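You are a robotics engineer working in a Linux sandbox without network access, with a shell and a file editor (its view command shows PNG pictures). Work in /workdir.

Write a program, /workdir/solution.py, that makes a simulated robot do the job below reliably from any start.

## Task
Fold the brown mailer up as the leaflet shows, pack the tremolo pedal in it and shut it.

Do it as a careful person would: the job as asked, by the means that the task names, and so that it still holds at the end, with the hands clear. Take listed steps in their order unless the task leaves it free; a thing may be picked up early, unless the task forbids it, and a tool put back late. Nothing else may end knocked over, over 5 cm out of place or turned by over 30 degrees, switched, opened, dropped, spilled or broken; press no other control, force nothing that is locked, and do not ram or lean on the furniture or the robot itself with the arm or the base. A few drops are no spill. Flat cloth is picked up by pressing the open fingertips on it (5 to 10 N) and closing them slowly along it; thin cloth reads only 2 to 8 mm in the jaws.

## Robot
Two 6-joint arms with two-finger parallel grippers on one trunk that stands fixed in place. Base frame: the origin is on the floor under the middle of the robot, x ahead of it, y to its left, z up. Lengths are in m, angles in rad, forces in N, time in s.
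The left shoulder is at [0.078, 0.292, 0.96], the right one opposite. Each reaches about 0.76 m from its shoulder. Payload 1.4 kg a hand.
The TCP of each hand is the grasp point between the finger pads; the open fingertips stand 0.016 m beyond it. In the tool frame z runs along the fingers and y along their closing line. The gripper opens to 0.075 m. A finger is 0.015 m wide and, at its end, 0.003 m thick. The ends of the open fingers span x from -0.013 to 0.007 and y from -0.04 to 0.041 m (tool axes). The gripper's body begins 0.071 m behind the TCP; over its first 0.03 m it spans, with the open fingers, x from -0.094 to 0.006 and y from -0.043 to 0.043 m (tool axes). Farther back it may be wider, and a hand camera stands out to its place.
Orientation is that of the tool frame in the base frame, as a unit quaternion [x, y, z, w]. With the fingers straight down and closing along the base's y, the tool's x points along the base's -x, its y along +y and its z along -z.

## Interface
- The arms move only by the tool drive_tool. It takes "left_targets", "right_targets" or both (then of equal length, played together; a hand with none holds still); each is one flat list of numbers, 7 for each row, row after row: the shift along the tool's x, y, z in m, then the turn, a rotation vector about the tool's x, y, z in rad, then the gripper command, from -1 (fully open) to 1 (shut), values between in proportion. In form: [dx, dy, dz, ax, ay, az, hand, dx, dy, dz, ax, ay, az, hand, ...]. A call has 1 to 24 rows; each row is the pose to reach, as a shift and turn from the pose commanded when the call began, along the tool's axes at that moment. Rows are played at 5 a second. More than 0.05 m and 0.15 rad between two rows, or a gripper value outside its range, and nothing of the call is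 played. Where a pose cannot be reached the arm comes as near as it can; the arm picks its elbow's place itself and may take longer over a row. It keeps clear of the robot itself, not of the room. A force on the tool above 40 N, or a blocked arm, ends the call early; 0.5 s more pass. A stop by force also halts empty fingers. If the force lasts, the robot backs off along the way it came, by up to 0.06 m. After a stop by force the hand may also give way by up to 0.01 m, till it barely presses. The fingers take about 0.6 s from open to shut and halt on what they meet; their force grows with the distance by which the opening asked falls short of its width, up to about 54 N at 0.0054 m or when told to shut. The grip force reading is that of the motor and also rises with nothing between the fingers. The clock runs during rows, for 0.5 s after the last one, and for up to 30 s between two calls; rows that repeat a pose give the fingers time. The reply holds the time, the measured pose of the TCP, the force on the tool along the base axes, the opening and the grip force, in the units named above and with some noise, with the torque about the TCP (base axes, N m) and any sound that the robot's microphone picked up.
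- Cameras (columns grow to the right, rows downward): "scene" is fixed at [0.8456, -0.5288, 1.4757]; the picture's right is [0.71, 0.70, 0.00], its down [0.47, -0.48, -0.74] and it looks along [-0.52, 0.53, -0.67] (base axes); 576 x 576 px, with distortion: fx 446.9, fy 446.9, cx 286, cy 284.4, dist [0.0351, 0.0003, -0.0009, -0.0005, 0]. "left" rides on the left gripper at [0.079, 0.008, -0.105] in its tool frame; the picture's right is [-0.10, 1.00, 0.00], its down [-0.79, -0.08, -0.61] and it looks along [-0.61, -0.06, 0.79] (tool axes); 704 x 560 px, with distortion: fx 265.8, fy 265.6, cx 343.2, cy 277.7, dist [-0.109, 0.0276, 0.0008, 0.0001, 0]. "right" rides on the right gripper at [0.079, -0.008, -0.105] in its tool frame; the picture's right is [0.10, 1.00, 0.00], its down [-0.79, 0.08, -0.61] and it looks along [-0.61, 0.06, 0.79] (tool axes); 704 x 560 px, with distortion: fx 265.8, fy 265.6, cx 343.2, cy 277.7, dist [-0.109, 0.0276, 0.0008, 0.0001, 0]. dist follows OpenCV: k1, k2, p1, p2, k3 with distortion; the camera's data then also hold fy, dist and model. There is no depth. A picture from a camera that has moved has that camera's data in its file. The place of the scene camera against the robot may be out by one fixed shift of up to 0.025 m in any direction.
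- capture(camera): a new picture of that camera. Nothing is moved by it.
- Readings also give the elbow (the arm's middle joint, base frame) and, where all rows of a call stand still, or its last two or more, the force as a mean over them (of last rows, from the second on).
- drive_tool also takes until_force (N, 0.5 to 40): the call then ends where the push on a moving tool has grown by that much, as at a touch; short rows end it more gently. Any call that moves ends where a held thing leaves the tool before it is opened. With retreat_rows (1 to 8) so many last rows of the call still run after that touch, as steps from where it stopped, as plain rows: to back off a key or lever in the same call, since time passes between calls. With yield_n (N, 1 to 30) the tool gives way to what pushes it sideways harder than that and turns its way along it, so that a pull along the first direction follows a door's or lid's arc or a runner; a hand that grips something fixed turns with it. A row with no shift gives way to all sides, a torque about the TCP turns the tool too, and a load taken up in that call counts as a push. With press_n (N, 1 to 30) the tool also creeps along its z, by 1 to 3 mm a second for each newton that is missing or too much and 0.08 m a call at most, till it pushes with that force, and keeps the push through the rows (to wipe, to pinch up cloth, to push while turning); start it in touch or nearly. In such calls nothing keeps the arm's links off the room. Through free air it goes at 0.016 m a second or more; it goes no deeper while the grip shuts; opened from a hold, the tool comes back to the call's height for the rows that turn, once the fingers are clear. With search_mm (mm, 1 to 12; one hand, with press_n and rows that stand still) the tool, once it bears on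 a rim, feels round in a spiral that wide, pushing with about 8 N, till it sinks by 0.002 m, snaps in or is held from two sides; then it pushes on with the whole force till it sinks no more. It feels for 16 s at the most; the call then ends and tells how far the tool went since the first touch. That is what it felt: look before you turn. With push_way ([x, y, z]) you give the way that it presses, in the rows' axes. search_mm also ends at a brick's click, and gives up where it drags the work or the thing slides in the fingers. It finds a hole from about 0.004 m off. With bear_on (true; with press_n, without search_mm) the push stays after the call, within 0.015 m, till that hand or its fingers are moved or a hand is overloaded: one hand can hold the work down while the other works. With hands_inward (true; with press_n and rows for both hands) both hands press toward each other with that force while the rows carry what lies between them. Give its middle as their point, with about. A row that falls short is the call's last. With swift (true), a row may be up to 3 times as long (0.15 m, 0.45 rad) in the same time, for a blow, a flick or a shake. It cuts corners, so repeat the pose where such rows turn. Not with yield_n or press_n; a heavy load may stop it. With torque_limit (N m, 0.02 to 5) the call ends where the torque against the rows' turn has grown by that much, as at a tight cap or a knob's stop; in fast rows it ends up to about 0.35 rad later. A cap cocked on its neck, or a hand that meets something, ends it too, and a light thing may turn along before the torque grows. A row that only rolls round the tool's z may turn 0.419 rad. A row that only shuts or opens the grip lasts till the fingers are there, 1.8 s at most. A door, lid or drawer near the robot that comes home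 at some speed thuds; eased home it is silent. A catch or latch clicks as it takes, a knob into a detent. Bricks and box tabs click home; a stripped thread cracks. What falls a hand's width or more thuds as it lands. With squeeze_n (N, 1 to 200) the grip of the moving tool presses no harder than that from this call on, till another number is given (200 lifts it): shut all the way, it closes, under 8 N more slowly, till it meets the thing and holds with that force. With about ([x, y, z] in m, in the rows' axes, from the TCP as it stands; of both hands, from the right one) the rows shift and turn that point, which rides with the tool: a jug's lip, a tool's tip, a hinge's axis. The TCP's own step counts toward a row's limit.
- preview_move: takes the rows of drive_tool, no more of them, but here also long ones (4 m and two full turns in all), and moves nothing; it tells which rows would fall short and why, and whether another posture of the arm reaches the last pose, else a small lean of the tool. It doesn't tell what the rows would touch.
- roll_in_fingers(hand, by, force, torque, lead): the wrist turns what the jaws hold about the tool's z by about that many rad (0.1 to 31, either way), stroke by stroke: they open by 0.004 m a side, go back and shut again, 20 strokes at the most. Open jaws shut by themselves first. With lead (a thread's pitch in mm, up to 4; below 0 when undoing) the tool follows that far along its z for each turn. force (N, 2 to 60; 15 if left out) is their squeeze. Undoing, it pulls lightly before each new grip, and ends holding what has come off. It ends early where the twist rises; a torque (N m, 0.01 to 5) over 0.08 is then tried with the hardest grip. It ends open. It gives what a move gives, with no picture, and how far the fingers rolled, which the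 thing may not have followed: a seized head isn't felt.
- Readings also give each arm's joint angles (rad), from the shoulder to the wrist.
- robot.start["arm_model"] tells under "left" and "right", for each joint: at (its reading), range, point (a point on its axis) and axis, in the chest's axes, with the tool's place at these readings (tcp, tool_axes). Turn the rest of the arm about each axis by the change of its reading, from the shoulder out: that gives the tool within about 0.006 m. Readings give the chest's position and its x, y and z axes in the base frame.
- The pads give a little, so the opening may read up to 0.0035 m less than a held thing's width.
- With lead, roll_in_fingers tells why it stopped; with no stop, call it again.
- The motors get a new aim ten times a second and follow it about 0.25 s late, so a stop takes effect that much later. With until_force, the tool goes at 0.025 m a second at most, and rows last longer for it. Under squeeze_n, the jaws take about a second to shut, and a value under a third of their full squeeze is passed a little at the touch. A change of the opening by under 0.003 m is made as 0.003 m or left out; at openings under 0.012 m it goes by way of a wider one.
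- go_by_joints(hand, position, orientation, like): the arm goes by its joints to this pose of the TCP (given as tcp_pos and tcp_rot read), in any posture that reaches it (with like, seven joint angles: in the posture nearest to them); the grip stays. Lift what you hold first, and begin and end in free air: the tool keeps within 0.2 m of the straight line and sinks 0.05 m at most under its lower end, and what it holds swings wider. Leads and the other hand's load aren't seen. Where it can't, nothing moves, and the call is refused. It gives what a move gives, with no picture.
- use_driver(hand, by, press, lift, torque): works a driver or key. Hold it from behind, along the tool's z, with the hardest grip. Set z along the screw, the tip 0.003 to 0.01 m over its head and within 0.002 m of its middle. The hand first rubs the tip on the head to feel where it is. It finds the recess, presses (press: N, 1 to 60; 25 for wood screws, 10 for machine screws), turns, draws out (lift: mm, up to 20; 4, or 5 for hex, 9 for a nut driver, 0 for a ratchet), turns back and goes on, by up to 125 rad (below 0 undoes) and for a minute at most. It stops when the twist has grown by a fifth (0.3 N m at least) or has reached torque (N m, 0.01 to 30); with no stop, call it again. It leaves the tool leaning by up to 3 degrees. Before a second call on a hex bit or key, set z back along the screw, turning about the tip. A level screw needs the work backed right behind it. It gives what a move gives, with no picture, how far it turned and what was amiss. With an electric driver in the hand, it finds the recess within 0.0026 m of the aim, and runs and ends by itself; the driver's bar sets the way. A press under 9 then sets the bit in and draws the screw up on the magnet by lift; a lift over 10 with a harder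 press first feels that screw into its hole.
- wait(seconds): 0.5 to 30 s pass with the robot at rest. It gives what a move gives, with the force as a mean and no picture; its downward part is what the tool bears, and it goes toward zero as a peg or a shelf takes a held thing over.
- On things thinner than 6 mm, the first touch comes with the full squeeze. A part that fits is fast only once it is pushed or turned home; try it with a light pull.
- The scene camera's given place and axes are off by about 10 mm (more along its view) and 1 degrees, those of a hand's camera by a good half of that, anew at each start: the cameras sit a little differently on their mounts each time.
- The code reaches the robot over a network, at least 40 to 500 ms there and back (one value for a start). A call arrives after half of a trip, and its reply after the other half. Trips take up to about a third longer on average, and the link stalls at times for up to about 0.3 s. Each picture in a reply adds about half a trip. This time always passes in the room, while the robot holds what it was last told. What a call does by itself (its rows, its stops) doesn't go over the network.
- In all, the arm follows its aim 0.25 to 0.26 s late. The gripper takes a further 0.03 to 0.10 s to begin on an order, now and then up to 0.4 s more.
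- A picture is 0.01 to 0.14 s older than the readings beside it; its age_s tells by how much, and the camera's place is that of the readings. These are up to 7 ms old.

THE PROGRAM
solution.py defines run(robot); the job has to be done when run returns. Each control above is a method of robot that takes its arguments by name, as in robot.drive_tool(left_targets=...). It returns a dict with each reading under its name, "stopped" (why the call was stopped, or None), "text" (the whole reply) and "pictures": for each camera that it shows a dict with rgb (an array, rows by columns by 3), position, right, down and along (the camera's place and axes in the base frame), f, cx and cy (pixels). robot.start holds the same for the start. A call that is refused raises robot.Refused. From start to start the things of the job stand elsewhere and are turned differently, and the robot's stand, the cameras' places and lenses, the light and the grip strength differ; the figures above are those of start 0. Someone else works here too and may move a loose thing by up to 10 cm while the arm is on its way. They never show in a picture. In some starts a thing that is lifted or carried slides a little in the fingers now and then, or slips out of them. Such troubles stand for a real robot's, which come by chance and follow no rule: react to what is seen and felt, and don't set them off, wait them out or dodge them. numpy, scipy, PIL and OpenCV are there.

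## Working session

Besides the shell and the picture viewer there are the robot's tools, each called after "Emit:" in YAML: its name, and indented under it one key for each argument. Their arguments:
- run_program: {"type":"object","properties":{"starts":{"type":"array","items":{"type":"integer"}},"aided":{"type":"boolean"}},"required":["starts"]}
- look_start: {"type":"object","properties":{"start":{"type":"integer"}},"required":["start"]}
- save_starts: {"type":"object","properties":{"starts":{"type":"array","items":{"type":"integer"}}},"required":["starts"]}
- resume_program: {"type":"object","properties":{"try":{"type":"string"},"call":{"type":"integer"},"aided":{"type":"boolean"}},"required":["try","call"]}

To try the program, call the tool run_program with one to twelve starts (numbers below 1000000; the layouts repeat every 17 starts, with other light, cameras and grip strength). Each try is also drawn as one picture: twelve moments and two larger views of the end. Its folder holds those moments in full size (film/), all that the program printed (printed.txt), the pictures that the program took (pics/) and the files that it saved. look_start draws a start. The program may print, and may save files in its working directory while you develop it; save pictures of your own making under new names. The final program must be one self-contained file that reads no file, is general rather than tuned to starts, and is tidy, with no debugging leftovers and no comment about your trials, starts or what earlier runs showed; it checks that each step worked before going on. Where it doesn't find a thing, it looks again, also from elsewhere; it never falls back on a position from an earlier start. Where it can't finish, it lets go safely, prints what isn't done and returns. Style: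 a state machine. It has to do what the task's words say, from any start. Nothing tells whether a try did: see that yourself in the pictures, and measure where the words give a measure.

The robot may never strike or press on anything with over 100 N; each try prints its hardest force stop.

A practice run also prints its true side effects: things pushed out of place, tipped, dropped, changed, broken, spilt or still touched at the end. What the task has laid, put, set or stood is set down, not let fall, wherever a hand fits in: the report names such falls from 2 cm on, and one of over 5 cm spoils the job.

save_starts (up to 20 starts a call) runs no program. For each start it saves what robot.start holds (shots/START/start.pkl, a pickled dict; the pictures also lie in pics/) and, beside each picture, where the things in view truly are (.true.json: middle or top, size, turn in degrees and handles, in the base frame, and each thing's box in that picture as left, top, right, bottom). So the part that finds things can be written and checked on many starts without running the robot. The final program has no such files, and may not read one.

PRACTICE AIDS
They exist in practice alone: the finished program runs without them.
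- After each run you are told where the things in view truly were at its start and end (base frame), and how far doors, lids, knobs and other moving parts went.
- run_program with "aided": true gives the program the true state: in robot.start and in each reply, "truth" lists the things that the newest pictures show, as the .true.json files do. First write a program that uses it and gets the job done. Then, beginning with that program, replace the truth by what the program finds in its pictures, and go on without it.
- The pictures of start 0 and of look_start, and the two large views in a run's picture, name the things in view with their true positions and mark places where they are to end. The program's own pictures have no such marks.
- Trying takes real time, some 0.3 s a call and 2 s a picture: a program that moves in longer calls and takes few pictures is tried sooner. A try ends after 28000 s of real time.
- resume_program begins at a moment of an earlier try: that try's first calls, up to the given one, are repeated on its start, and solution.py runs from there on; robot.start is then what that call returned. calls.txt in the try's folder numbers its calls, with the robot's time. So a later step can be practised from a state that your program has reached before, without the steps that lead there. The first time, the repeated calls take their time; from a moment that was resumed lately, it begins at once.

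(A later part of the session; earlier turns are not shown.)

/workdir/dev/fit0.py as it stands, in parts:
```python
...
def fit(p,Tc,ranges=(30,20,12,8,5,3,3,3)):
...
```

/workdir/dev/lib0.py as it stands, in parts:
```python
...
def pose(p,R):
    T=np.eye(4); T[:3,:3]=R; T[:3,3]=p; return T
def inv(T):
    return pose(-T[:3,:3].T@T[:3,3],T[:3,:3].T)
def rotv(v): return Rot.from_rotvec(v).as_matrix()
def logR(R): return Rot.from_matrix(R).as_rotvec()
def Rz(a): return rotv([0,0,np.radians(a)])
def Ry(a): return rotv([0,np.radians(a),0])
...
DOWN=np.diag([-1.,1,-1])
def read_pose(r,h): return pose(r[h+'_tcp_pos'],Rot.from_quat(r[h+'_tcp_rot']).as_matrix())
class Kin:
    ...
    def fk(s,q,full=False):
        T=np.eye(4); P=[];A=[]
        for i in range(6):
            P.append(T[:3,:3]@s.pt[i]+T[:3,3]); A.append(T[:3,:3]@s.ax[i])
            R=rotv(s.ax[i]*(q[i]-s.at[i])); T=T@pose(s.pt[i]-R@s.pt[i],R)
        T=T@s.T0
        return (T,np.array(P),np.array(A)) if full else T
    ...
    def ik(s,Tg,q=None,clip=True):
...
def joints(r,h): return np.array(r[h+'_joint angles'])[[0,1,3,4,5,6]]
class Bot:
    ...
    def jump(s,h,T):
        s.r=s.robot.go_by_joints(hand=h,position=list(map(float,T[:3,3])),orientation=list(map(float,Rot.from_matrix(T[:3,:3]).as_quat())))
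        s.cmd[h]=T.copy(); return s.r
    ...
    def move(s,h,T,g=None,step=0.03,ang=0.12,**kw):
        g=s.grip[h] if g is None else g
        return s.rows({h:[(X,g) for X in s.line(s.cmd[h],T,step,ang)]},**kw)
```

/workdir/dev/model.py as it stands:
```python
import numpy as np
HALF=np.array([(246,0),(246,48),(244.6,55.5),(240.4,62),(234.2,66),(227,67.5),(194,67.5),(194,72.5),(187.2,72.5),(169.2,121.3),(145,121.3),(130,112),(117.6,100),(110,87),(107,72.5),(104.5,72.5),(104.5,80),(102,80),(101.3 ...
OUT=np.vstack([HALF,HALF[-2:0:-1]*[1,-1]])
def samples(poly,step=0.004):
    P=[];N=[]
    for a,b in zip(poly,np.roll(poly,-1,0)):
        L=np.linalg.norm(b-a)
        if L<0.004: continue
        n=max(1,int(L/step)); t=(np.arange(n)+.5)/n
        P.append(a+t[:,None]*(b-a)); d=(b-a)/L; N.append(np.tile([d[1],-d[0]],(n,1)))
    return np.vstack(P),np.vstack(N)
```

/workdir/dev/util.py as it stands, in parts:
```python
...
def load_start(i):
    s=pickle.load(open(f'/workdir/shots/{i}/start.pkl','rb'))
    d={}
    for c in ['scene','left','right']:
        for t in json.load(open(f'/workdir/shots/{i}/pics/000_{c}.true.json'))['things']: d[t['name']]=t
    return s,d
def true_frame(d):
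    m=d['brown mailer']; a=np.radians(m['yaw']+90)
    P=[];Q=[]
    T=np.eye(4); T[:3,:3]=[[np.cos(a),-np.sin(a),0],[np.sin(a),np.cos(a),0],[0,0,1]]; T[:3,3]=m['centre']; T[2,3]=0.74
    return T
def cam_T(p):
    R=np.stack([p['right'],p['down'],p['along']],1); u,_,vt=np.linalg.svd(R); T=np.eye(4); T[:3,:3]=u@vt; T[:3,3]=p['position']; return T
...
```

View /workdir/tmp/a.png

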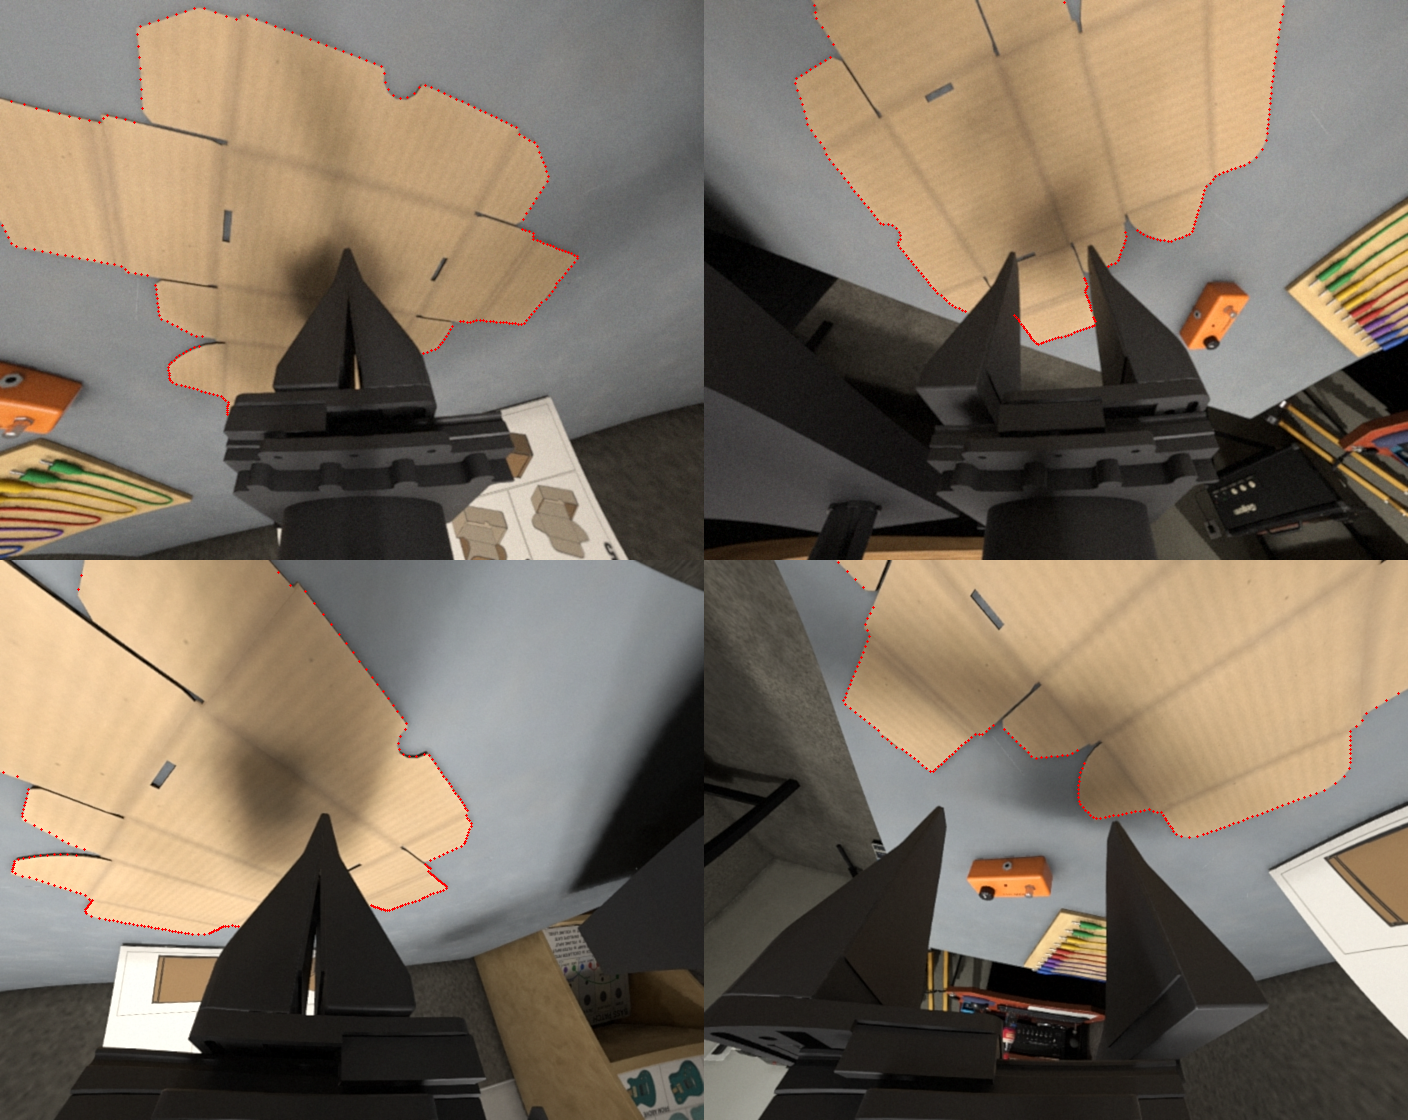

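```bash
cd /workdir/dev; cat > fit1.py <<'E'
from util import *
from lib0 import *
from scipy.optimize import least_squares
np.set_printoptions(precision=2,suppress=True,linewidth=160)
out=pickle.load(open('../tmp/fits.pkl','rb'))
def gtau(k,q):
    T,P,A=k.fk(q,True); tau=np.zeros(6)
    # point masses
    grip=T[:3,3]+T[:3,:3]@[-0.04,0,-0.11]
    ms=[(1,(P[1]+P[2])/2,1.47),(2,(P[2]+P[3])/2,0.98),(3,(P[3]+P[4])/2,0.47),(4,P[5],0.4),(5,grip,0.7)]
    for j,c,m in ms:
        for i in range(j+1): tau[i]+=np.cross(c-P[i],[0,0,-9.81*m])@A[i]
    return tau
for run,L in out.items():
    st,log=pickle.load(open(f'../runs/{run}/log.pkl','rb'))
    for h in ('left','right'):
        k=Kin(st['arm_model'][h]); D=[]
        M=inv(read_pose(st,h))@cam_T(st['pictures'][h])
        qp=None
        for (hh,T,r,Tc,mount,n,e),l in zip(L,log):
            if hh!=h: continue
            q,_,_=k.ik(cam_T(l[3])@inv(M),joints(r,h),clip=False)
            qc,_,_=k.ik(T,q,clip=False)
            if e<0.45 and n>80 and np.abs(qc-q).max()<.1: D.append((q,Tc,gtau(k,q),np.sign(q-qp) if qp is not None else np.zeros(6),qc-q))
            qp=q
        for mode in range(5):
            def res(x,pr=True):
                R=[]
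                for q,Tc,tau,sg,lag in D:
                    qq=q+x[:6]
                    if mode>=1: qq=qq+x[15:21]*tau
                    if mode in(2,4): qq=qq+x[21:27]*sg
                    if mode>=3: qq=qq+x[27:33]*np.tanh(tau/0.1)
                    T=pose([x[12],x[13],0],rotv([0,0,x[14]]))@k.fk(qq)@M@pose(x[6:9],rotv(x[9:12]))
                    a=T@inv(M);b=Tc@inv(M)
                    R.append(np.r_[(a[:3,3]-b[:3,3])*1000,np.degrees(logR(a[:3,:3]@b[:3,:3].T))*3])
                R=np.array(R)
                if not pr: return R
                return np.r_[R.ravel(),x[:6]/0.05,x[6:9]/0.004,x[9:12]/0.01,x[12:14]/0.001,x[14]/0.004,x[15:21]/0.01,x[21:33]/0.005]
            s=least_squares(res,np.zeros(33)); R=res(s.x,False)
            print(run,h,mode,len(D),'rms',R.std(0)/[1,1,1,3,3,3], end=' ')
            if mode==0: print('dq',np.degrees(s.x[:6]),'m',s.x[6:9]*1000,np.degrees(s.x[9:12]))
            elif mode==4: print('\n   dq',np.degrees(s.x[:6]),'c',np.degrees(s.x[15:21]),'b',np.degrees(s.x[21:27]),'gb',np.degrees(s.x[27:33]))
            else: print()
E
python3 fit1.py
```

```text
004_start6 left 0 14 rms [3.02 2.64 3.26 0.34 0.76 0.11] dq [-3.28  4.11 -5.23  9.51 -0.64 -0.54] m [-4.5   6.08  2.78] [-0.16 -0.39 -0.01]
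004_start6 left 1 14 rms [2.36 2.2  2.66 0.36 0.55 0.11] 
004_start6 left 2 14 rms [1.92 1.72 2.77 0.31 0.37 0.22] 
004_start6 left 3 14 rms [2.28 2.18 2.64 0.38 0.53 0.11] 
004_start6 left 4 14 rms [1.92 1.71 2.78 0.31 0.37 0.22] 
   dq [ -3.17   4.49 -11.55   8.83  -0.91  -0.69] c [ 0.   -0.04  1.41  1.88  0.11 -0.04] b [-0.27 -0.07  0.01  0.48  0.01  0.09] gb [ 0.    0.04 -0.12  0.03 -0.01 -0.11]
004_start6 right 0 10 rms [0.47 0.63 0.41 0.12 0.14 0.18] dq [-0.17  0.51  0.08 -0.38 -0.53  2.75] m [-0.95  1.04 -7.9 ] [ 0.18 -0.21  0.04]
004_start6 right 1 10 rms [0.43 0.66 0.38 0.12 0.13 0.18] 
004_start6 right 2 10 rms [0.35 0.65 0.29 0.09 0.13 0.11] 
004_start6 right 3 10 rms [0.42 0.67 0.4  0.11 0.11 0.18] 
004_start6 right 4 10 rms [0.35 0.64 0.29 0.09 0.13 0.11] 
   dq [-0.14  0.53  0.84 -0.25 -0.4   2.8 ] c [-0.   -0.03 -0.12  0.12 -0.    0.01] b [ 0.03  0.08  0.08  0.02 -0.1  -0.11] gb [-0.    0.01  0.01 -0.01 -0.02  0.02]
004_start15 left 0 14 rms [0.76 0.62 0.46 0.19 0.24 0.18] dq [-1.34  0.38 -0.12  1.26 -1.2   0.47] m [-3.15  1.41  0.62] [ 0.16 -0.04  0.12]
004_start15 left 1 14 rms [0.52 0.58 0.37 0.17 0.18 0.18] 
004_start15 left 2 14 rms [0.39 0.51 0.37 0.15 0.17 0.12] 
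004_start15 left 3 14 rms [0.48 0.6  0.37 0.16 0.17 0.18] 
004_start15 left 4 14 rms [0.34 0.51 0.38 0.15 0.16 0.12] 
   dq [-1.25  0.54 -1.26  1.26 -1.3   0.44] c [ 0.   -0.01  0.2   0.15  0.09  0.  ] b [-0.11 -0.03 -0.   -0.    0.01 -0.01] gb [ 0.    0.01 -0.01  0.13  0.05  0.01]
004_start15 right 0 14 rms [1.04 0.96 0.69 0.16 0.17 0.17] dq [-0.37  1.15 -0.87  1.12  0.22 -4.05] m [ 6.51 -2.3  21.39] [ 0.1   0.56 -0.15]
004_start15 right 1 14 rms [1.02 1.   0.59 0.13 0.15 0.17] 
004_start15 right 2 14 rms [0.73 0.99 0.59 0.14 0.15 0.15] 
004_start15 right 3 14 rms [1.05 0.96 0.6  0.13 0.14 0.17] 
004_start15 right 4 14 rms [0.77 0.93 0.6  0.14 0.13 0.15] 
   dq [-0.25  1.95 -1.54  1.16  0.2  -4.08] c [ 0.   -0.04  0.    0.17 -0.12 -0.  ] b [-0.1  -0.    0.06  0.05 -0.01 -0.05] gb [ 0.    0.02 -0.02  0.17  0.01 -0.01]
004_start8 left 0 13 rms [0.99 1.05 1.2  0.31 0.43 0.37] dq [ 0.48  0.01  0.3  -0.86  1.05 -0.01] m [-3.71  5.07 -5.69] [0.44 0.16 0.33]
004_start8 left 1 13 rms [0.72 0.83 0.94 0.21 0.47 0.36] 
004_start8 left 2 13 rms [0.8  0.85 0.92 0.21 0.45 0.33] 
004_start8 left 3 13 rms [0.73 0.84 0.94 0.21 0.46 0.36] 
004_start8 left 4 13 rms [0.8  0.85 0.93 0.21 0.45 0.33] 
   dq [ 0.46 -1.29 -0.63 -0.9   0.89  0.08] c [ 0.    0.08  0.3   0.51  0.23 -0.02] b [-0.05 -0.02 -0.04  0.   -0.05 -0.04] gb [ 0.   -0.01 -0.01  0.02  0.07 -0.04]
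004_start8 right 0 14 rms [2.01 1.8  2.46 0.49 0.63 0.23] dq [-0.41  2.08 -2.25  2.31 -0.16 -1.75] m [-1.4  -6.44 12.1 ] [-0.54  0.19  0.13]
004_start8 right 1 14 rms [1.99 1.69 2.41 0.48 0.63 0.22] 
004_start8 right 2 14 rms [1.67 1.32 2.32 0.48 0.62 0.19] 
004_start8 right 3 14 rms [1.89 1.64 2.43 0.45 0.61 0.22] 
004_start8 right 4 14 rms [1.59 1.3  2.34 0.45 0.61 0.19] 
   dq [-0.31  1.69 -1.41  3.15 -0.15 -1.74] c [ 0.    0.03 -0.27  0.56  0.06 -0.  ] b [-0.09  0.39  0.64  0.38 -0.03 -0.05] gb [-0.    0.02 -0.01 -0.51  0.1  -0.01]
```

```bash
cd /workdir/dev; cat > fit2.py <<'E'
from fit0 import *
from scipy.optimize import least_squares
np.set_printoptions(precision=2,suppress=True,linewidth=200)
out=pickle.load(open('../tmp/fits.pkl','rb'))
exec(open('fit1.py').read().split('def gtau')[1].split('for run')[0].join(['def gtau','']))
ALL={}
for run,L in out.items():
    st,log=pickle.load(open(f'../runs/{run}/log.pkl','rb'))
    Tm=true_frame({t['name']:t for t in st['truth']})
    for h in ('left','right'):
        k=Kin(st['arm_model'][h]); D=[]
        M=inv(read_pose(st,h))@cam_T(st['pictures'][h])
        qp=None
        for (hh,T,r,Tc,mount,n,e),l in zip(L,log):
            if hh!=h: continue
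            q,_,_=k.ik(cam_T(l[3])@inv(M),joints(r,h),clip=False)
            qc,_,_=k.ik(T,q,clip=False)
            if np.abs(qc-q).max()<.1: D.append([q,Tc,gtau(k,q),np.sign(q-qp) if qp is not None else np.zeros(6),qc-q,l[3],e,n])
            qp=q
        def model(x,d): return pose([x[12],x[13],0],rotv([0,0,x[14]]))@k.fk(d[0]+x[:6]+x[15:21]*d[2])@M@pose(x[6:9],rotv(x[9:12]))
        def res(x,pr=True):
            R=[]
            for d in D:
                a=model(x,d)@inv(M);b=d[1]@inv(M)
                R.append(np.r_[(a[:3,3]-b[:3,3])*1000,np.degrees(logR(a[:3,:3]@b[:3,:3].T))*3])
            R=np.array(R)
            if not pr: return R
            return np.r_[R.ravel(),x[:6]/0.05,x[6:9]/0.01,x[9:12]/0.01,x[12:14]/0.001,x[14]/0.004,x[15:21]/0.005]
        s=least_squares(res,np.zeros(21),loss='soft_l1')
        for d in D:
            Tc,n,e,ok,_=fit(d[5],inv(Tm)@model(s.x,d),(12,8,5,3,3,3)); d[1]=Tm@Tc; d[6]=e; d[7]=n
        s=least_squares(res,s.x,loss='soft_l1'); R=res(s.x,False)
        print(run,h,'rms',R.std(0)/[1,1,1,3,3,3],'dq',np.degrees(s.x[:6]),'m',s.x[6:9]*1000,np.degrees(s.x[9:12]),'c',np.degrees(s.x[15:]))
        ALL[run,h]=(s.x,M,D)
        if R.std(0).max()>1.3:
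            for d,r in zip(D,R): print('   ',r/[1,1,1,3,3,3],d[7],round(d[6],2),d[0],d[2][3:],d[3])
pickle.dump(ALL,open('../tmp/cal.pkl','wb'))
E
python3 fit2.py
```

```text
004_start6 left rms [3.37 1.43 2.71 0.28 0.61 0.1 ] dq [-2.86  2.2  -5.24  7.79 -0.79 -0.29] m [-3.91  6.26  3.37] [-0.12 -0.11 -0.04] c [ 0.   -0.05  0.82  0.43  0.05 -0.  ]
    [-0.69 -1.24 -1.27  0.03 -0.17 -0.03] 242 0.3 [0.33 0.8  1.46 0.97 1.65 0.87] [-0.07 -0.02  0.  ] [0. 0. 0. 0. 0. 0.]
    [-1.    0.49 -0.11  0.14 -0.08  0.21] 174 0.28 [ 0.47  0.64  1.43  0.96  1.63 -1.22] [ 0.26 -0.06  0.  ] [ 1. -1. -1. -1. -1. -1.]
    [ 0.91  0.61 -1.65 -0.25  0.24  0.1 ] 137 0.24 [ 0.33  0.98  1.07  1.09  1.38 -0.7 ] [ 0.06  0.08 -0.  ] [-1.  1. -1.  1. -1.  1.]
    [-1.98  1.46 -0.79  0.03  0.37 -0.05] 250 0.21 [ 0.06  0.63  1.46  0.99  1.41 -0.  ] [ 0.17  0.08 -0.  ] [-1. -1.  1. -1.  1.  1.]
    [-0.12 -0.86 -0.47  0.07 -0.02 -0.1 ] 147 0.23 [ 0.37  0.6   1.68  0.6   1.33 -1.03] [0.46 0.1  0.  ] [ 1. -1.  1. -1. -1. -1.]
    [-1.14  0.61  0.92 -0.   -0.4   0.05] 212 0.21 [-0.04  0.54  1.75  0.93  1.16  0.21] [-0.05  0.21 -0.01] [-1. -1.  1.  1. -1.  1.]
    [-0.02 -0.88 -0.27 -0.42 -0.16  0.03] 144 0.26 [ 0.38  0.83  1.29  1.09  1.07 -0.91] [-0.02  0.23 -0.01] [ 1.  1. -1.  1. -1. -1.]
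    [ 0.28 -2.98  0.91  0.38 -0.24  0.06] 146 0.15 [ 0.52  0.63  1.75  0.46  1.68 -0.12] [ 0.51 -0.06  0.  ] [ 1. -1.  1. -1.  1.  1.]
    [ 0.13  0.5  -0.63 -0.13  0.4   0.09] 147 0.31 [0.17 0.76 1.48 1.15 1.85 0.8 ] [-0.28 -0.12  0.01] [-1.  1. -1.  1.  1.  1.]
    [-0.47 -0.31  0.46  0.42  0.45 -0.01] 170 0.26 [0.28 0.69 1.56 0.88 2.   0.05] [ 0.08 -0.22  0.01] [ 1. -1.  1. -1.  1. -1.]
    [12.49 -3.77  9.69 -0.63 -2.14 -0.14] 203 0.34 [ 0.38  1.    0.86  1.16  1.82 -0.05] [ 0.24 -0.13  0.01] [ 1.  1. -1.  1. -1. -1.]
    [-0.23  0.19  1.11  0.09 -0.08  0.25] 206 0.18 [ 0.16  0.34  1.99  0.53  1.19 -1.3 ] [0.5  0.16 0.01] [-1. -1.  1. -1. -1. -1.]
    [ 0.97  0.18 -1.29  0.26  0.06  0.12] 211 0.38 [ 0.3   0.77  1.67  0.43  1.95 -1.2 ] [ 0.46 -0.21  0.01] [ 1.  1. -1. -1.  1.  1.]
    [-0.05  0.88  1.78 -0.23  0.18  0.06] 260 0.36 [ 0.11  0.53  1.63  1.14  1.35 -1.2 ] [-0.16  0.09 -0.01] [-1. -1. -1.  1. -1. -1.]
004_start6 right rms [0.46 0.6  0.38 0.11 0.13 0.18] dq [-0.22  0.85  0.47 -0.49 -0.51  2.8 ] m [-0.8   2.06 -9.66] [ 0.19 -0.16 -0.01] c [ 0.   -0.   -0.1  -0.02  0.03  0.  ]
004_start15 left rms [0.54 0.55 0.38 0.17 0.19 0.18] dq [-1.37  0.34 -1.25  1.28 -1.3   0.32] m [-3.19  1.17  1.12] [0.17 0.14 0.12] c [-0.   -0.    0.24  0.31  0.03  0.  ]
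004_start15 right rms [0.99 0.94 0.58 0.12 0.16 0.17] dq [-0.54  1.37 -1.22  1.23  0.18 -4.33] m [ 7.13 -3.17 22.4 ] [0.07 0.33 0.05] c [-0.   -0.03  0.05  0.29  0.05 -0.  ]
004_start8 left rms [0.68 0.85 0.9  0.18 0.49 0.36] dq [ 0.39 -1.39 -0.32 -0.87  1.02 -0.06] m [-3.44  4.46 -4.5 ] [0.47 0.25 0.22] c [-0.    0.09  0.24  0.33  0.03 -0.  ]
    [-0.4  -0.75 -0.8  -0.04 -0.1   0.02] 271 0.37 [0.75 0.77 1.52 0.98 1.6  1.29] [-0.11  0.01  0.  ] [0. 0. 0. 0. 0. 0.]
    [-1.38  0.21  0.66 -0.1  -0.65  0.24] 186 0.34 [ 0.88  0.71  1.31  1.04  1.68 -0.81] [ 0.19 -0.08  0.  ] [ 1. -1. -1.  1.  1. -1.]
    [ 0.34  0.73 -0.38 -0.18  0.55 -0.31] 141 0.4 [ 0.71  0.89  1.24  0.95  1.39 -0.32] [ 0.16  0.09 -0.  ] [-1.  1. -1. -1. -1.  1.]
    [ 0.19  0.58 -1.4   0.1   0.05  0.09] 250 0.34 [0.49 0.4  1.81 0.8  1.45 0.42] [ 0.26  0.07 -0.  ] [-1. -1.  1. -1.  1.  1.]
    [ 0.91  0.71  1.58 -0.11  0.76 -0.61] 156 0.36 [ 0.8   0.57  1.72  0.5   1.45 -0.61] [0.56 0.04 0.  ] [ 1.  1. -1. -1. -1. -1.]
    [-0.27 -2.1  -0.84  0.15 -0.37  0.16] 222 0.35 [0.44 0.26 2.15 0.6  1.18 0.74] [ 0.25  0.22 -0.01] [-1. -1.  1.  1. -1.  1.]
    [ 1.04  0.19  1.5  -0.31  1.29 -0.78] 144 0.35 [ 0.77  0.76  1.43  0.81  1.08 -0.46] [ 0.28  0.23 -0.01] [ 1.  1. -1.  1. -1. -1.]
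    [-0.54 -1.47  1.09 -0.02  0.16  0.09] 162 0.27 [0.94 0.72 1.57 0.61 1.79 0.28] [ 0.42 -0.11  0.  ] [ 1. -1.  1. -1.  1.  1.]
    [-0.44  0.51 -0.25  0.26 -0.02  0.22] 139 0.33 [0.61 0.66 1.67 1.16 1.73 1.23] [-0.42 -0.06  0.01] [-1. -1.  1.  1. -1.  1.]
    [ 0.17 -0.75  0.61  0.39  0.06 -0.26] 182 0.33 [0.71 0.68 1.58 1.06 1.97 0.52] [-0.19 -0.19  0.01] [ 1.  1. -1. -1.  1. -1.]
    [ 1.26  0.19 -1.04  0.18  0.54 -0.33] 196 0.31 [0.73 1.   0.85 1.25 1.85 0.32] [ 0.11 -0.14  0.01] [ 1.  1. -1.  1. -1. -1.]
    [-0.43 -0.44  0.02  0.08 -0.26  0.65] 211 0.29 [ 0.69  0.2   2.19  0.32  1.39 -0.79] [0.69 0.07 0.01] [-1. -1.  1. -1. -1. -1.]
    [ 0.17 -0.38 -0.33 -0.12 -0.31  0.02] 185 0.5 [ 0.72  0.76  1.68  0.63  2.03 -0.74] [ 0.18 -0.25  0.01] [ 1.  1. -1.  1.  1.  1.]
    [-0.26  0.83 -0.01 -0.03  0.12  0.11] 273 0.45 [ 0.6   0.35  1.89  0.94  1.31 -0.7 ] [ 0.02  0.12 -0.01] [-1. -1.  1.  1. -1.  1.]
004_start8 right rms [2.35 1.91 2.53 0.49 0.64 0.23] dq [-0.69  1.43 -1.09  1.83 -0.29 -1.81] m [-0.89 -6.98 13.02] [-0.57  0.15  0.04] c [-0.   -0.01 -0.03  0.24  0.11 -0.  ]
    [ 0.26 -0.78 -1.53  0.16  0.3   0.29] 150 0.21 [0.76 1.15 0.74 0.98 1.25 0.22] [ 0.44  0.17 -0.01] [0. 0. 0. 0. 0. 0.]
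    [-0.28  0.22  1.23  0.03 -0.32 -0.07] 280 0.28 [0.96 0.54 1.58 0.8  1.89 0.35] [ 0.38 -0.15  0.01] [ 1. -1.  1. -1.  1.  1.]
    [-1.88  0.01 -1.31 -0.12  0.22 -0.01] 181 0.32 [0.59 0.86 1.3  0.89 1.58 0.7 ] [ 0.2   0.01 -0.  ] [-1.  1. -1.  1. -1.  1.]
    [ 8.15  6.79  9.24  1.73 -2.15  0.03] 174 0.34 [0.69 1.37 0.29 1.49 1.43 0.48] [ 0.06  0.09 -0.  ] [ 1.  1. -1.  1. -1. -1.]
    [-0.67 -0.11 -0.23  0.11  0.32  0.59] 154 0.23 [ 0.89  1.19  0.72  1.16  1.24 -0.4 ] [ 0.16  0.16 -0.01] [ 1. -1.  1. -1. -1. -1.]
    [-0.38  0.3  -0.23 -0.02 -0.13 -0.13] 207 0.36 [0.87 0.47 2.03 0.34 1.4  0.03] [ 0.51  0.09 -0.  ] [-1. -1.  1. -1.  1.  1.]
    [ 1.2  -1.55  0.02 -0.33  0.89 -0.4 ] 154 0.3 [0.6  0.77 1.22 1.16 1.8  1.31] [ 0.08 -0.09  0.  ] [-1.  1. -1.  1.  1.  1.]
    [ 0.48  0.14 -0.32  0.17  0.03 -0.05] 172 0.17 [0.92 0.7  1.41 0.59 1.64 0.92] [ 0.7  -0.01 -0.01] [ 1. -1.  1. -1. -1. -1.]
    [ 1.37  0.27  0.72 -0.18 -0.06 -0.19] 217 0.3 [ 0.81  0.7   1.57  0.5   1.53 -0.87] [0.62 0.   0.01] [-1. -1.  1. -1. -1. -1.]
    [-0.36 -1.13 -0.17 -0.41 -0.01 -0.14] 149 0.23 [ 0.79  1.01  1.06  1.08  1.86 -0.1 ] [ 0.05 -0.15  0.01] [-1.  1. -1.  1.  1.  1.]
    [ 0.22 -0.08  1.09  0.29 -0.03  0.15] 199 0.28 [0.98 0.78 1.32 0.69 1.67 0.31] [ 0.58 -0.04 -0.  ] [ 1. -1.  1. -1. -1.  1.]
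    [ 0.19 -0.69 -0.18 -0.02  0.1  -0.03] 297 0.24 [ 0.59  0.24  2.07  0.33  1.32 -0.03] [ 0.77  0.11 -0.01] [-1. -1.  1. -1. -1. -1.]
    [-1.12  1.03 -0.79 -0.13  0.04 -0.08] 239 0.33 [0.79 0.59 1.51 0.81 1.68 1.44] [ 0.43 -0.03 -0.01] [ 1.  1. -1.  1.  1.  1.]
    [-1.84  1.11  0.68 -0.08 -0.07  0.15] 226 0.33 [ 0.93  0.44  2.11  0.14  1.63 -0.08] [ 0.71 -0.03  0.  ] [ 1. -1.  1. -1. -1. -1.]
```

```bash
cd /workdir/dev; cat > ../solution.py <<'E'
import sys; sys.path.insert(0,'/workdir/dev')
from lib0 import *
def run(robot):
    b=Bot(robot); log=[]
    # left camera looks at the right hand
    b.jump('left',pose([0.40,0.12,0.90],Rz(-90)@Ry(-25)@DOWN))
    for yaw,g in ((0,1),(0,-1),(45,1),(90,1),(90,-1),(135,1),(-45,1)):
        b.move('right',pose([0.50,-0.05,0.86],Rz(yaw)@DOWN),g=g)
        r=robot.wait(seconds=0.6)
        pic=robot.capture(camera='left')['pictures']['left']
        log.append(({k:v for k,v in r.items() if k!='pictures'},pic))
    pickle.dump((robot.start,log),open('log.pkl','wb'))
E
sed -i 's/\[0.50,-0.05,0.86\]/[0.50,-0.02,0.86]/' ../solution.py
```

```text
(no output)
```

Emit:
run_program:
  starts: [15]

```text
start 15: the program ran to its end; ended at 23 s after 23 calls; force stops 0; side effects: none; picture: runs/005_start15/film.png
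truly, at the start (base frame, m): brown mailer middle [0.38, 0.055, 0.741], turned -80.0 degrees; tremolo pedal middle [0.605, -0.161, 0.756], turned 73.0 degrees; brown mailer inside top [0.384, 0.055, 0.743], turned -80.0 degrees; brown mailer left front ear middle [0.29, 0.141, 0.741], turned to -0.0 degrees (shut 90.0, open 0.0); brown mailer left outer wall middle [0.361, 0.166, 0.741], turned to -0.0 degrees (shut 90.0, open 0.0); brown mailer front wall middle [0.306, 0.042, 0.741], turned to 0.0 degrees (shut 90.0, open 0.0); brown mailer right front ear middle [0.324, -0.056, 0.741], turned to -0.0 degrees (shut 90.0, open 0.0); brown mailer left wall top middle [0.355, 0.198, 0.741], turned to -0.0 degrees (shut 90.0, open 0.0); brown mailer right inner wall middle [0.41, -0.119, 0.741], turned to -0.0 degrees (shut 90.0, open 0.0); brown mailer right wall top middle [0.404, -0.088, 0.741], turned to -0.0 degrees (shut 90.0, open 0.0); brown mailer right outer wall middle [0.399, -0.056, 0.741], turned to -0.0 degrees (shut 90.0, open 0.0); brown mailer left inner wall middle [0.35, 0.229, 0.741], turned to -0.0 degrees (shut 90.0, open 0.0); brown mailer left back ear middle [0.436, 0.166, 0.741], turned to 0.0 degrees (shut 90.0, open 0.0); brown mailer back wall middle [0.454, 0.068, 0.741], turned to -0.0 degrees (shut 90.0, open 0.0); brown mailer right back ear middle [0.469, -0.031, 0.741], turned to 0.0 degrees (shut 90.0, open 0.0); brown mailer left lid wing middle [0.511, 0.172, 0.741], turned to 0.0 degrees (shut 90.0, open 0.0)
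truly, at the end (base frame, m): brown mailer middle [0.38, 0.055, 0.741], turned -80.0 degrees; tremolo pedal middle [0.605, -0.161, 0.756], turned 73.0 degrees; brown mailer inside top [0.384, 0.055, 0.743], turned -80.0 degrees; brown mailer right back ear middle [0.469, -0.031, 0.741], turned to 0.0 degrees (shut 90.0, open 0.0); brown mailer right outer wall middle [0.399, -0.056, 0.741], turned to -0.0 degrees (shut 90.0, open 0.0); brown mailer right wall top middle [0.404, -0.088, 0.741], turned to -0.0 degrees (shut 90.0, open 0.0); brown mailer right inner wall middle [0.41, -0.119, 0.741], turned to -0.0 degrees (shut 90.0, open 0.0); brown mailer right lid wing middle [0.542, -0.011, 0.741], turned to 0.0 degrees (shut 90.0, open 0.0); brown mailer left outer wall middle [0.361, 0.166, 0.741], turned to -0.0 degrees (shut 90.0, open 0.0); brown mailer left back ear middle [0.436, 0.166, 0.741], turned to 0.0 degrees (shut 90.0, open 0.0); brown mailer back wall middle [0.454, 0.068, 0.741], turned to -0.0 degrees (shut 90.0, open 0.0); brown mailer left wall top middle [0.355, 0.198, 0.741], turned to -0.0 degrees (shut 90.0, open 0.0); brown mailer right front ear middle [0.324, -0.056, 0.741], turned to -0.0 degrees (shut 90.0, open 0.0); brown mailer left front ear middle [0.29, 0.141, 0.741], turned to -0.0 degrees (shut 90.0, open 0.0); brown mailer lid middle [0.527, 0.08, 0.741], turned to -0.0 degrees (shut 90.0, open 0.0); brown mailer left inner wall middle [0.35, 0.229, 0.741], turned to -0.0 degrees (shut 90.0, open 0.0)
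truly, parts that move: brown mailer left front ear turns from 90 (shut) to 0 (open) degrees: -0 at the start, -0 to -0 on the way, -0 at the end; brown mailer left outer wall turns from 90 (shut) to 0 (open) degrees: -0 at the start, -0 to -0 on the way, -0 at the end; brown mailer front wall turns from 90 (shut) to 0 (open) degrees: 0 at the start, 0 to 0 on the way, 0 at the end; brown mailer right front ear turns from 90 (shut) to 0 (open) degrees: -0 at the start, -0 to -0 on the way, -0 at the end; brown mailer left wall top turns from 90 (shut) to 0 (open) degrees: -0 at the start, -0 to -0 on the way, -0 at the end; brown mailer right inner wall turns from 90 (shut) to 0 (open) degrees: -0 at the start, -0 to -0 on the way, -0 at the end; brown mailer right wall top turns from 90 (shut) to 0 (open) degrees: -0 at the start, -0 to -0 on the way, -0 at the end; brown mailer right outer wall turns from 90 (shut) to 0 (open) degrees: -0 at the start, -0 to -0 on the way, -0 at the end
```

```bash
cd /workdir/dev; cat > mont.py <<'E'
import sys,glob
from PIL import Image,ImageDraw
import numpy as np
def mont(files,out='/workdir/tmp/a.png',cols=3,crop=None,scale=1.0,gamma=1.0):
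    ims=[]
    for f in files:
        im=Image.open(f).convert('RGB')
        if crop: im=im.crop(crop)
        im=im.resize((int(im.width*scale),int(im.height*scale)),Image.LANCZOS)
        if gamma!=1: im=Image.fromarray((255*(np.array(im)/255.)**gamma).astype(np.uint8))
        ImageDraw.Draw(im).text((4,4),f.split('/')[-1],fill=(255,255,0)); ims.append(im)
    w=max(i.width for i in ims);h=max(i.height for i in ims); cols=min(cols,len(ims))
    W=Image.new('RGB',(w*cols,h*((len(ims)+cols-1)//cols)))
    for k,im in enumerate(ims): W.paste(im,((k%cols)*w,(k//cols)*h))
    W.save(out)
E
python3 -c "
from mont import *
f=sorted(glob.glob('../runs/005_start15/pics/*left.png'))[1:]
mont(f[:6],crop=(100,100,600,500),scale=1.2,gamma=0.55)"
```

```text
(no output)
```

View /workdir/tmp/a.png

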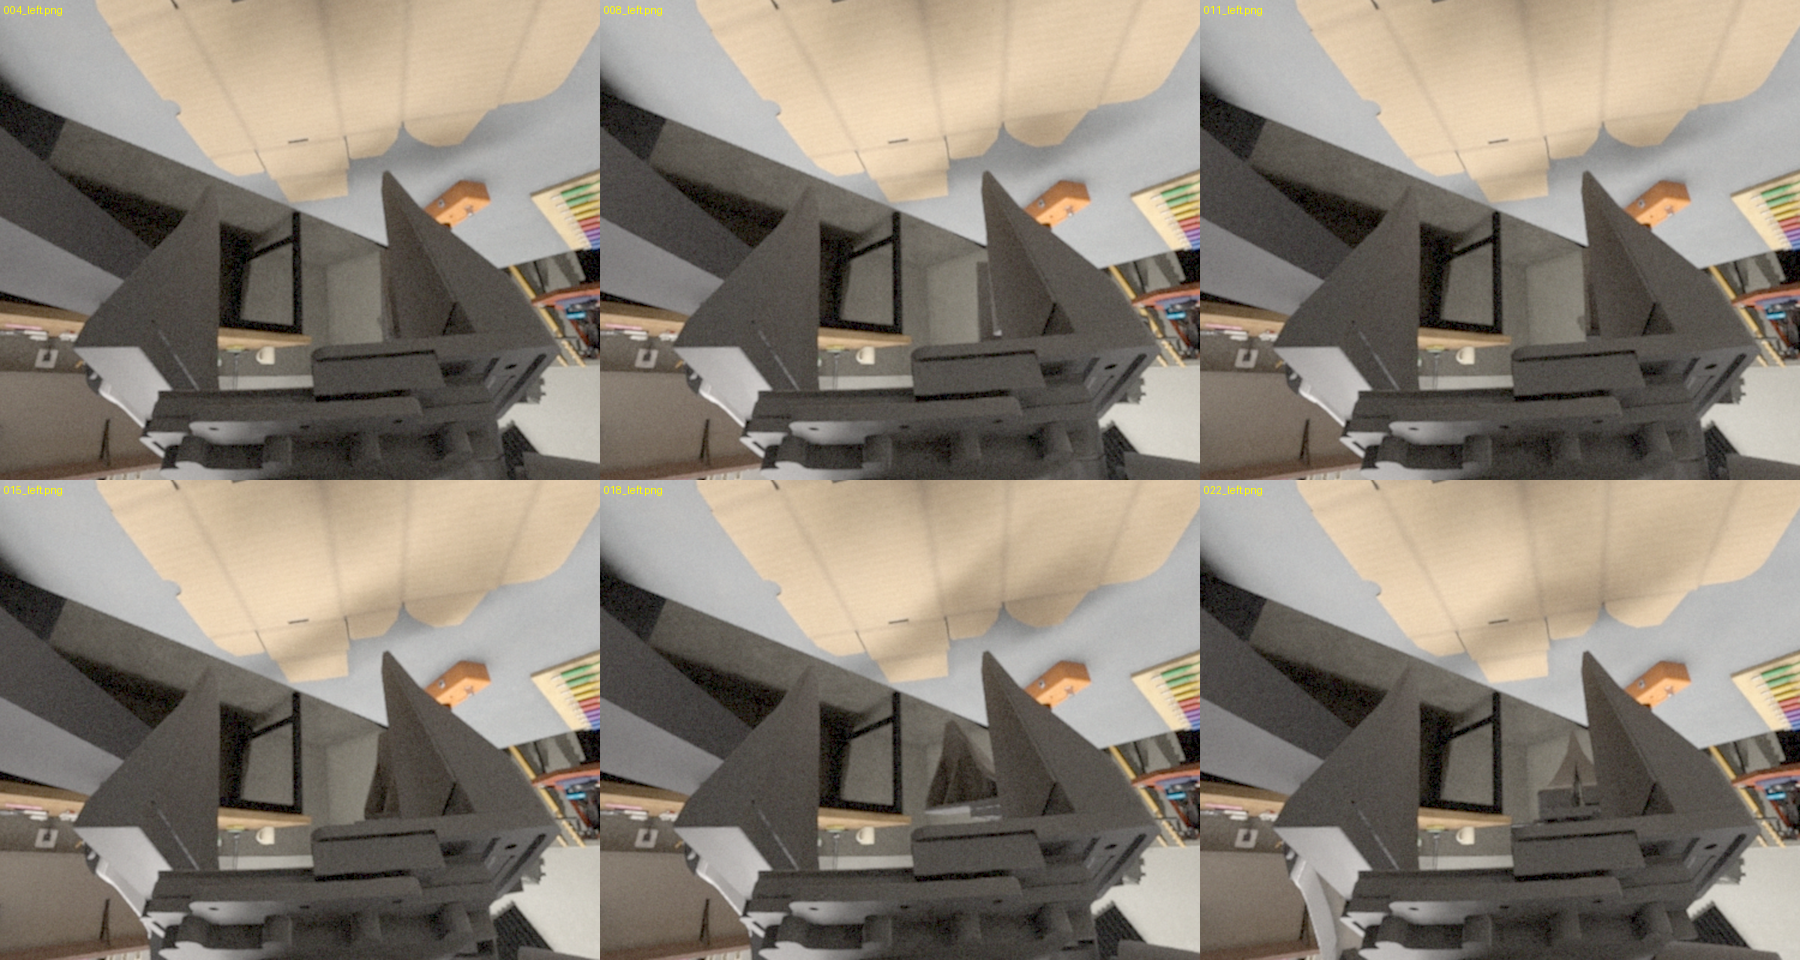

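```bash
cd /workdir/dev; cat > ../solution.py <<'E'
import sys; sys.path.insert(0,'/workdir/dev')
from lib0 import *
def run(robot):
    b=Bot(robot); log=[]
    p=robot.start['pictures']['scene']; k=Kin(robot.start['arm_model']['left'])
    P=np.array([0.36,0.22,0.93]); v=P-p['position']; print(np.linalg.norm(v)); v/=np.linalg.norm(v)
    z=np.array([0,0,-1.]); z-=v*(v@z); z/=np.linalg.norm(z)
    R0=np.stack([v,np.cross(z,v),z],1)
    for yaw,g in ((0,1),(0,-1),(90,1),(90,-1),(180,1),(180,-1),(270,1),(270,-1)):
        T=pose(P,R0@Rz(yaw)); q,e1,e2=k.ik(T)
        print(yaw,round(e2,3))
        if e2>0.25: continue
        T=k.fk(q)
        try: b.jump('left',T)
        except robot.Refused as e: print(e); continue
        b.move('left',T,g=g)
        r=robot.wait(seconds=0.6)
        pic=robot.capture(camera='scene')['pictures']['scene']
        log.append(({k:v for k,v in r.items() if k!='pictures'},pic))
    pickle.dump((robot.start,log),open('log.pkl','wb'))
E
python3 -c "
from util import *
for i in range(17):
    s,d=load_start(i); p=s['pictures']; print(i,p['scene']['position'],p['scene']['f'],p['left']['f'],p['right']['f'],p['left']['rgb'].shape)"
```

```text
0 [ 0.8456 -0.5288  1.4757] 446.9 265.8 265.8 (560, 704, 3)
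1 [ 0.5306 -1.4943  2.2287] 769.6 265.8 265.8 (560, 704, 3)
2 [0.2048 0.5663 1.4994] 747.3 265.8 265.8 (560, 704, 3)
3 [ 0.437 -0.494  1.587] 648.4 265.8 265.8 (560, 704, 3)
4 [ 0.7766 -0.6299  1.3188] 641.0 265.8 265.8 (560, 704, 3)
5 [ 0.326  -0.5888  1.5324] 664.1 265.8 265.8 (560, 704, 3)
6 [ 0.0939 -0.4232  1.6306] 724.4 265.8 265.8 (560, 704, 3)
7 [ 0.9508 -0.8071  1.4911] 769.6 265.8 265.8 (560, 704, 3)
8 [ 0.8578 -0.5898  1.3872] 407.3 265.8 265.8 (560, 704, 3)
9 [ 0.8095 -0.5572  1.4708] 609.6 265.8 265.8 (560, 704, 3)
10 [ 0.6813 -0.437   1.6167] 661.3 265.8 265.8 (560, 704, 3)
11 [ 0.8573 -0.9752  2.0839] 769.6 265.8 265.8 (560, 704, 3)
12 [ 0.7503 -0.6788  1.3941] 678.0 265.8 265.8 (560, 704, 3)
13 [ 0.9568 -0.5432  1.8361] 769.6 265.8 265.8 (560, 704, 3)
14 [ 0.7705 -0.5291  1.4148] 563.0 265.8 265.8 (560, 704, 3)
15 [ 0.6652 -0.6443  1.3111] 656.2 265.8 265.8 (560, 704, 3)
16 [ 0.7955 -0.3778  1.3894] 514.8 265.8 265.8 (560, 704, 3)
```

Emit:
resume_program:
  try: "runs/002_start2"
  call: 0

```text
refused: try: one of 003_start6, 004_start6, 004_start8, 004_start15, 005_start15
```

Emit:
run_program:
  starts: [2]
  aided: true

```text
start 2: the program ran to its end; ended at 0 s after 0 calls; force stops 0; side effects: none; picture: runs/006_start2/film.png
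truly, at the start (base frame, m): brown mailer middle [0.364, 0.123, 0.741], turned -122.0 degrees; tremolo pedal middle [0.457, -0.13, 0.756], turned 81.0 degrees; brown mailer inside top [0.367, 0.12, 0.743], turned -122.0 degrees; brown mailer front wall middle [0.3, 0.162, 0.741], turned to 0.0 degrees (shut 90.0, open 0.0); brown mailer right front ear middle [0.248, 0.077, 0.741], turned to -0.0 degrees (shut 90.0, open 0.0); brown mailer left front ear middle [0.354, 0.246, 0.741], turned to -0.0 degrees (shut 90.0, open 0.0); brown mailer right outer wall middle [0.304, 0.027, 0.741], turned to -0.0 degrees (shut 90.0, open 0.0); brown mailer left outer wall middle [0.423, 0.218, 0.741], turned to -0.0 degrees (shut 90.0, open 0.0); brown mailer right wall top middle [0.287, 0.0, 0.741], turned to -0.0 degrees (shut 90.0, open 0.0); brown mailer back wall middle [0.428, 0.083, 0.741], turned to -0.0 degrees (shut 90.0, open 0.0); brown mailer left wall top middle [0.44, 0.246, 0.741], turned to -0.0 degrees (shut 90.0, open 0.0); red mini plug middle [0.544, -0.422, 0.754], turned -90.0 degrees; red mini plug middle [0.544, -0.458, 0.754], turned -90.0 degrees; brown mailer right back ear middle [0.374, -0.001, 0.741], turned to 0.0 degrees (shut 90.0, open 0.0); yellow mini plug middle [0.544, -0.388, 0.754], turned -90.0 degrees; brown mailer right inner wall middle [0.271, -0.027, 0.741], turned to -0.0 degrees (shut 90.0, open 0.0)
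truly, at the end (base frame, m): brown mailer middle [0.364, 0.123, 0.741], turned -122.0 degrees; tremolo pedal middle [0.457, -0.13, 0.756], turned 81.0 degrees; brown mailer inside top [0.367, 0.12, 0.743], turned -122.0 degrees; brown mailer front wall middle [0.3, 0.162, 0.741], turned to 0.0 degrees (shut 90.0, open 0.0); brown mailer right front ear middle [0.248, 0.077, 0.741], turned to -0.0 degrees (shut 90.0, open 0.0); brown mailer left front ear middle [0.354, 0.246, 0.741], turned to -0.0 degrees (shut 90.0, open 0.0); brown mailer right outer wall middle [0.304, 0.027, 0.741], turned to -0.0 degrees (shut 90.0, open 0.0); brown mailer left outer wall middle [0.423, 0.218, 0.741], turned to -0.0 degrees (shut 90.0, open 0.0); brown mailer right wall top middle [0.287, 0.0, 0.741], turned to -0.0 degrees (shut 90.0, open 0.0); brown mailer back wall middle [0.428, 0.083, 0.741], turned to -0.0 degrees (shut 90.0, open 0.0); brown mailer left wall top middle [0.44, 0.246, 0.741], turned to -0.0 degrees (shut 90.0, open 0.0); red mini plug middle [0.544, -0.422, 0.754], turned -90.0 degrees; red mini plug middle [0.544, -0.458, 0.754], turned -90.0 degrees; brown mailer right back ear middle [0.374, -0.001, 0.741], turned to 0.0 degrees (shut 90.0, open 0.0); yellow mini plug middle [0.544, -0.388, 0.754], turned -90.0 degrees; brown mailer right inner wall middle [0.271, -0.027, 0.741], turned to -0.0 degrees (shut 90.0, open 0.0)
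truly, parts that move: brown mailer front wall turns from 90 (shut) to 0 (open) degrees: 0 at the start, 0 to 0 on the way, 0 at the end; brown mailer right front ear turns from 90 (shut) to 0 (open) degrees: -0 at the start, -0 to -0 on the way, -0 at the end; brown mailer left front ear turns from 90 (shut) to 0 (open) degrees: -0 at the start, -0 to -0 on the way, -0 at the end; brown mailer right outer wall turns from 90 (shut) to 0 (open) degrees: -0 at the start, -0 to -0 on the way, -0 at the end; brown mailer left outer wall turns from 90 (shut) to 0 (open) degrees: -0 at the start, -0 to -0 on the way, -0 at the end; brown mailer right wall top turns from 90 (shut) to 0 (open) degrees: -0 at the start, -0 to -0 on the way, -0 at the end; brown mailer back wall turns from 90 (shut) to 0 (open) degrees: -0 at the start, -0 to -0 on the way, -0 at the end; brown mailer left wall top turns from 90 (shut) to 0 (open) degrees: -0 at the start, -0 to -0 on the way, -0 at the end
0.68427121085137
0 0.659
0 0.659
90 1.054
90 1.054
180 1.061
180 1.061
270 0.503
270 0.503
```

```bash
cd /workdir/dev; cat > ../solution.py <<'E'
import sys; sys.path.insert(0,'/workdir/dev')
from lib0 import *
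def run(robot):
    b=Bot(robot); log=[]
    b.jump('right',pose([0.45,-0.2,0.95],DOWN))
    T=pose([0.40,0.17,0.86],Rz(-25)@Ry(-35)@DOWN)
    b.jump('left',T); b.move('left',T,g=1)
    for yaw,g in ((50,1),(50,-1),(5,1),(-40,1),(-40,-1),(-80,1),(-80,-1)):
        b.move('right',pose([0.40,0.04,0.79],Rz(yaw)@DOWN),g=g)
        r=robot.wait(seconds=0.6)
        pic=robot.capture(camera='left')['pictures']['left']
        log.append(({k:v for k,v in r.items() if k!='pictures'},pic))
    pickle.dump((robot.start,log),open('log.pkl','wb'))
E
```

```text
(no output)
```

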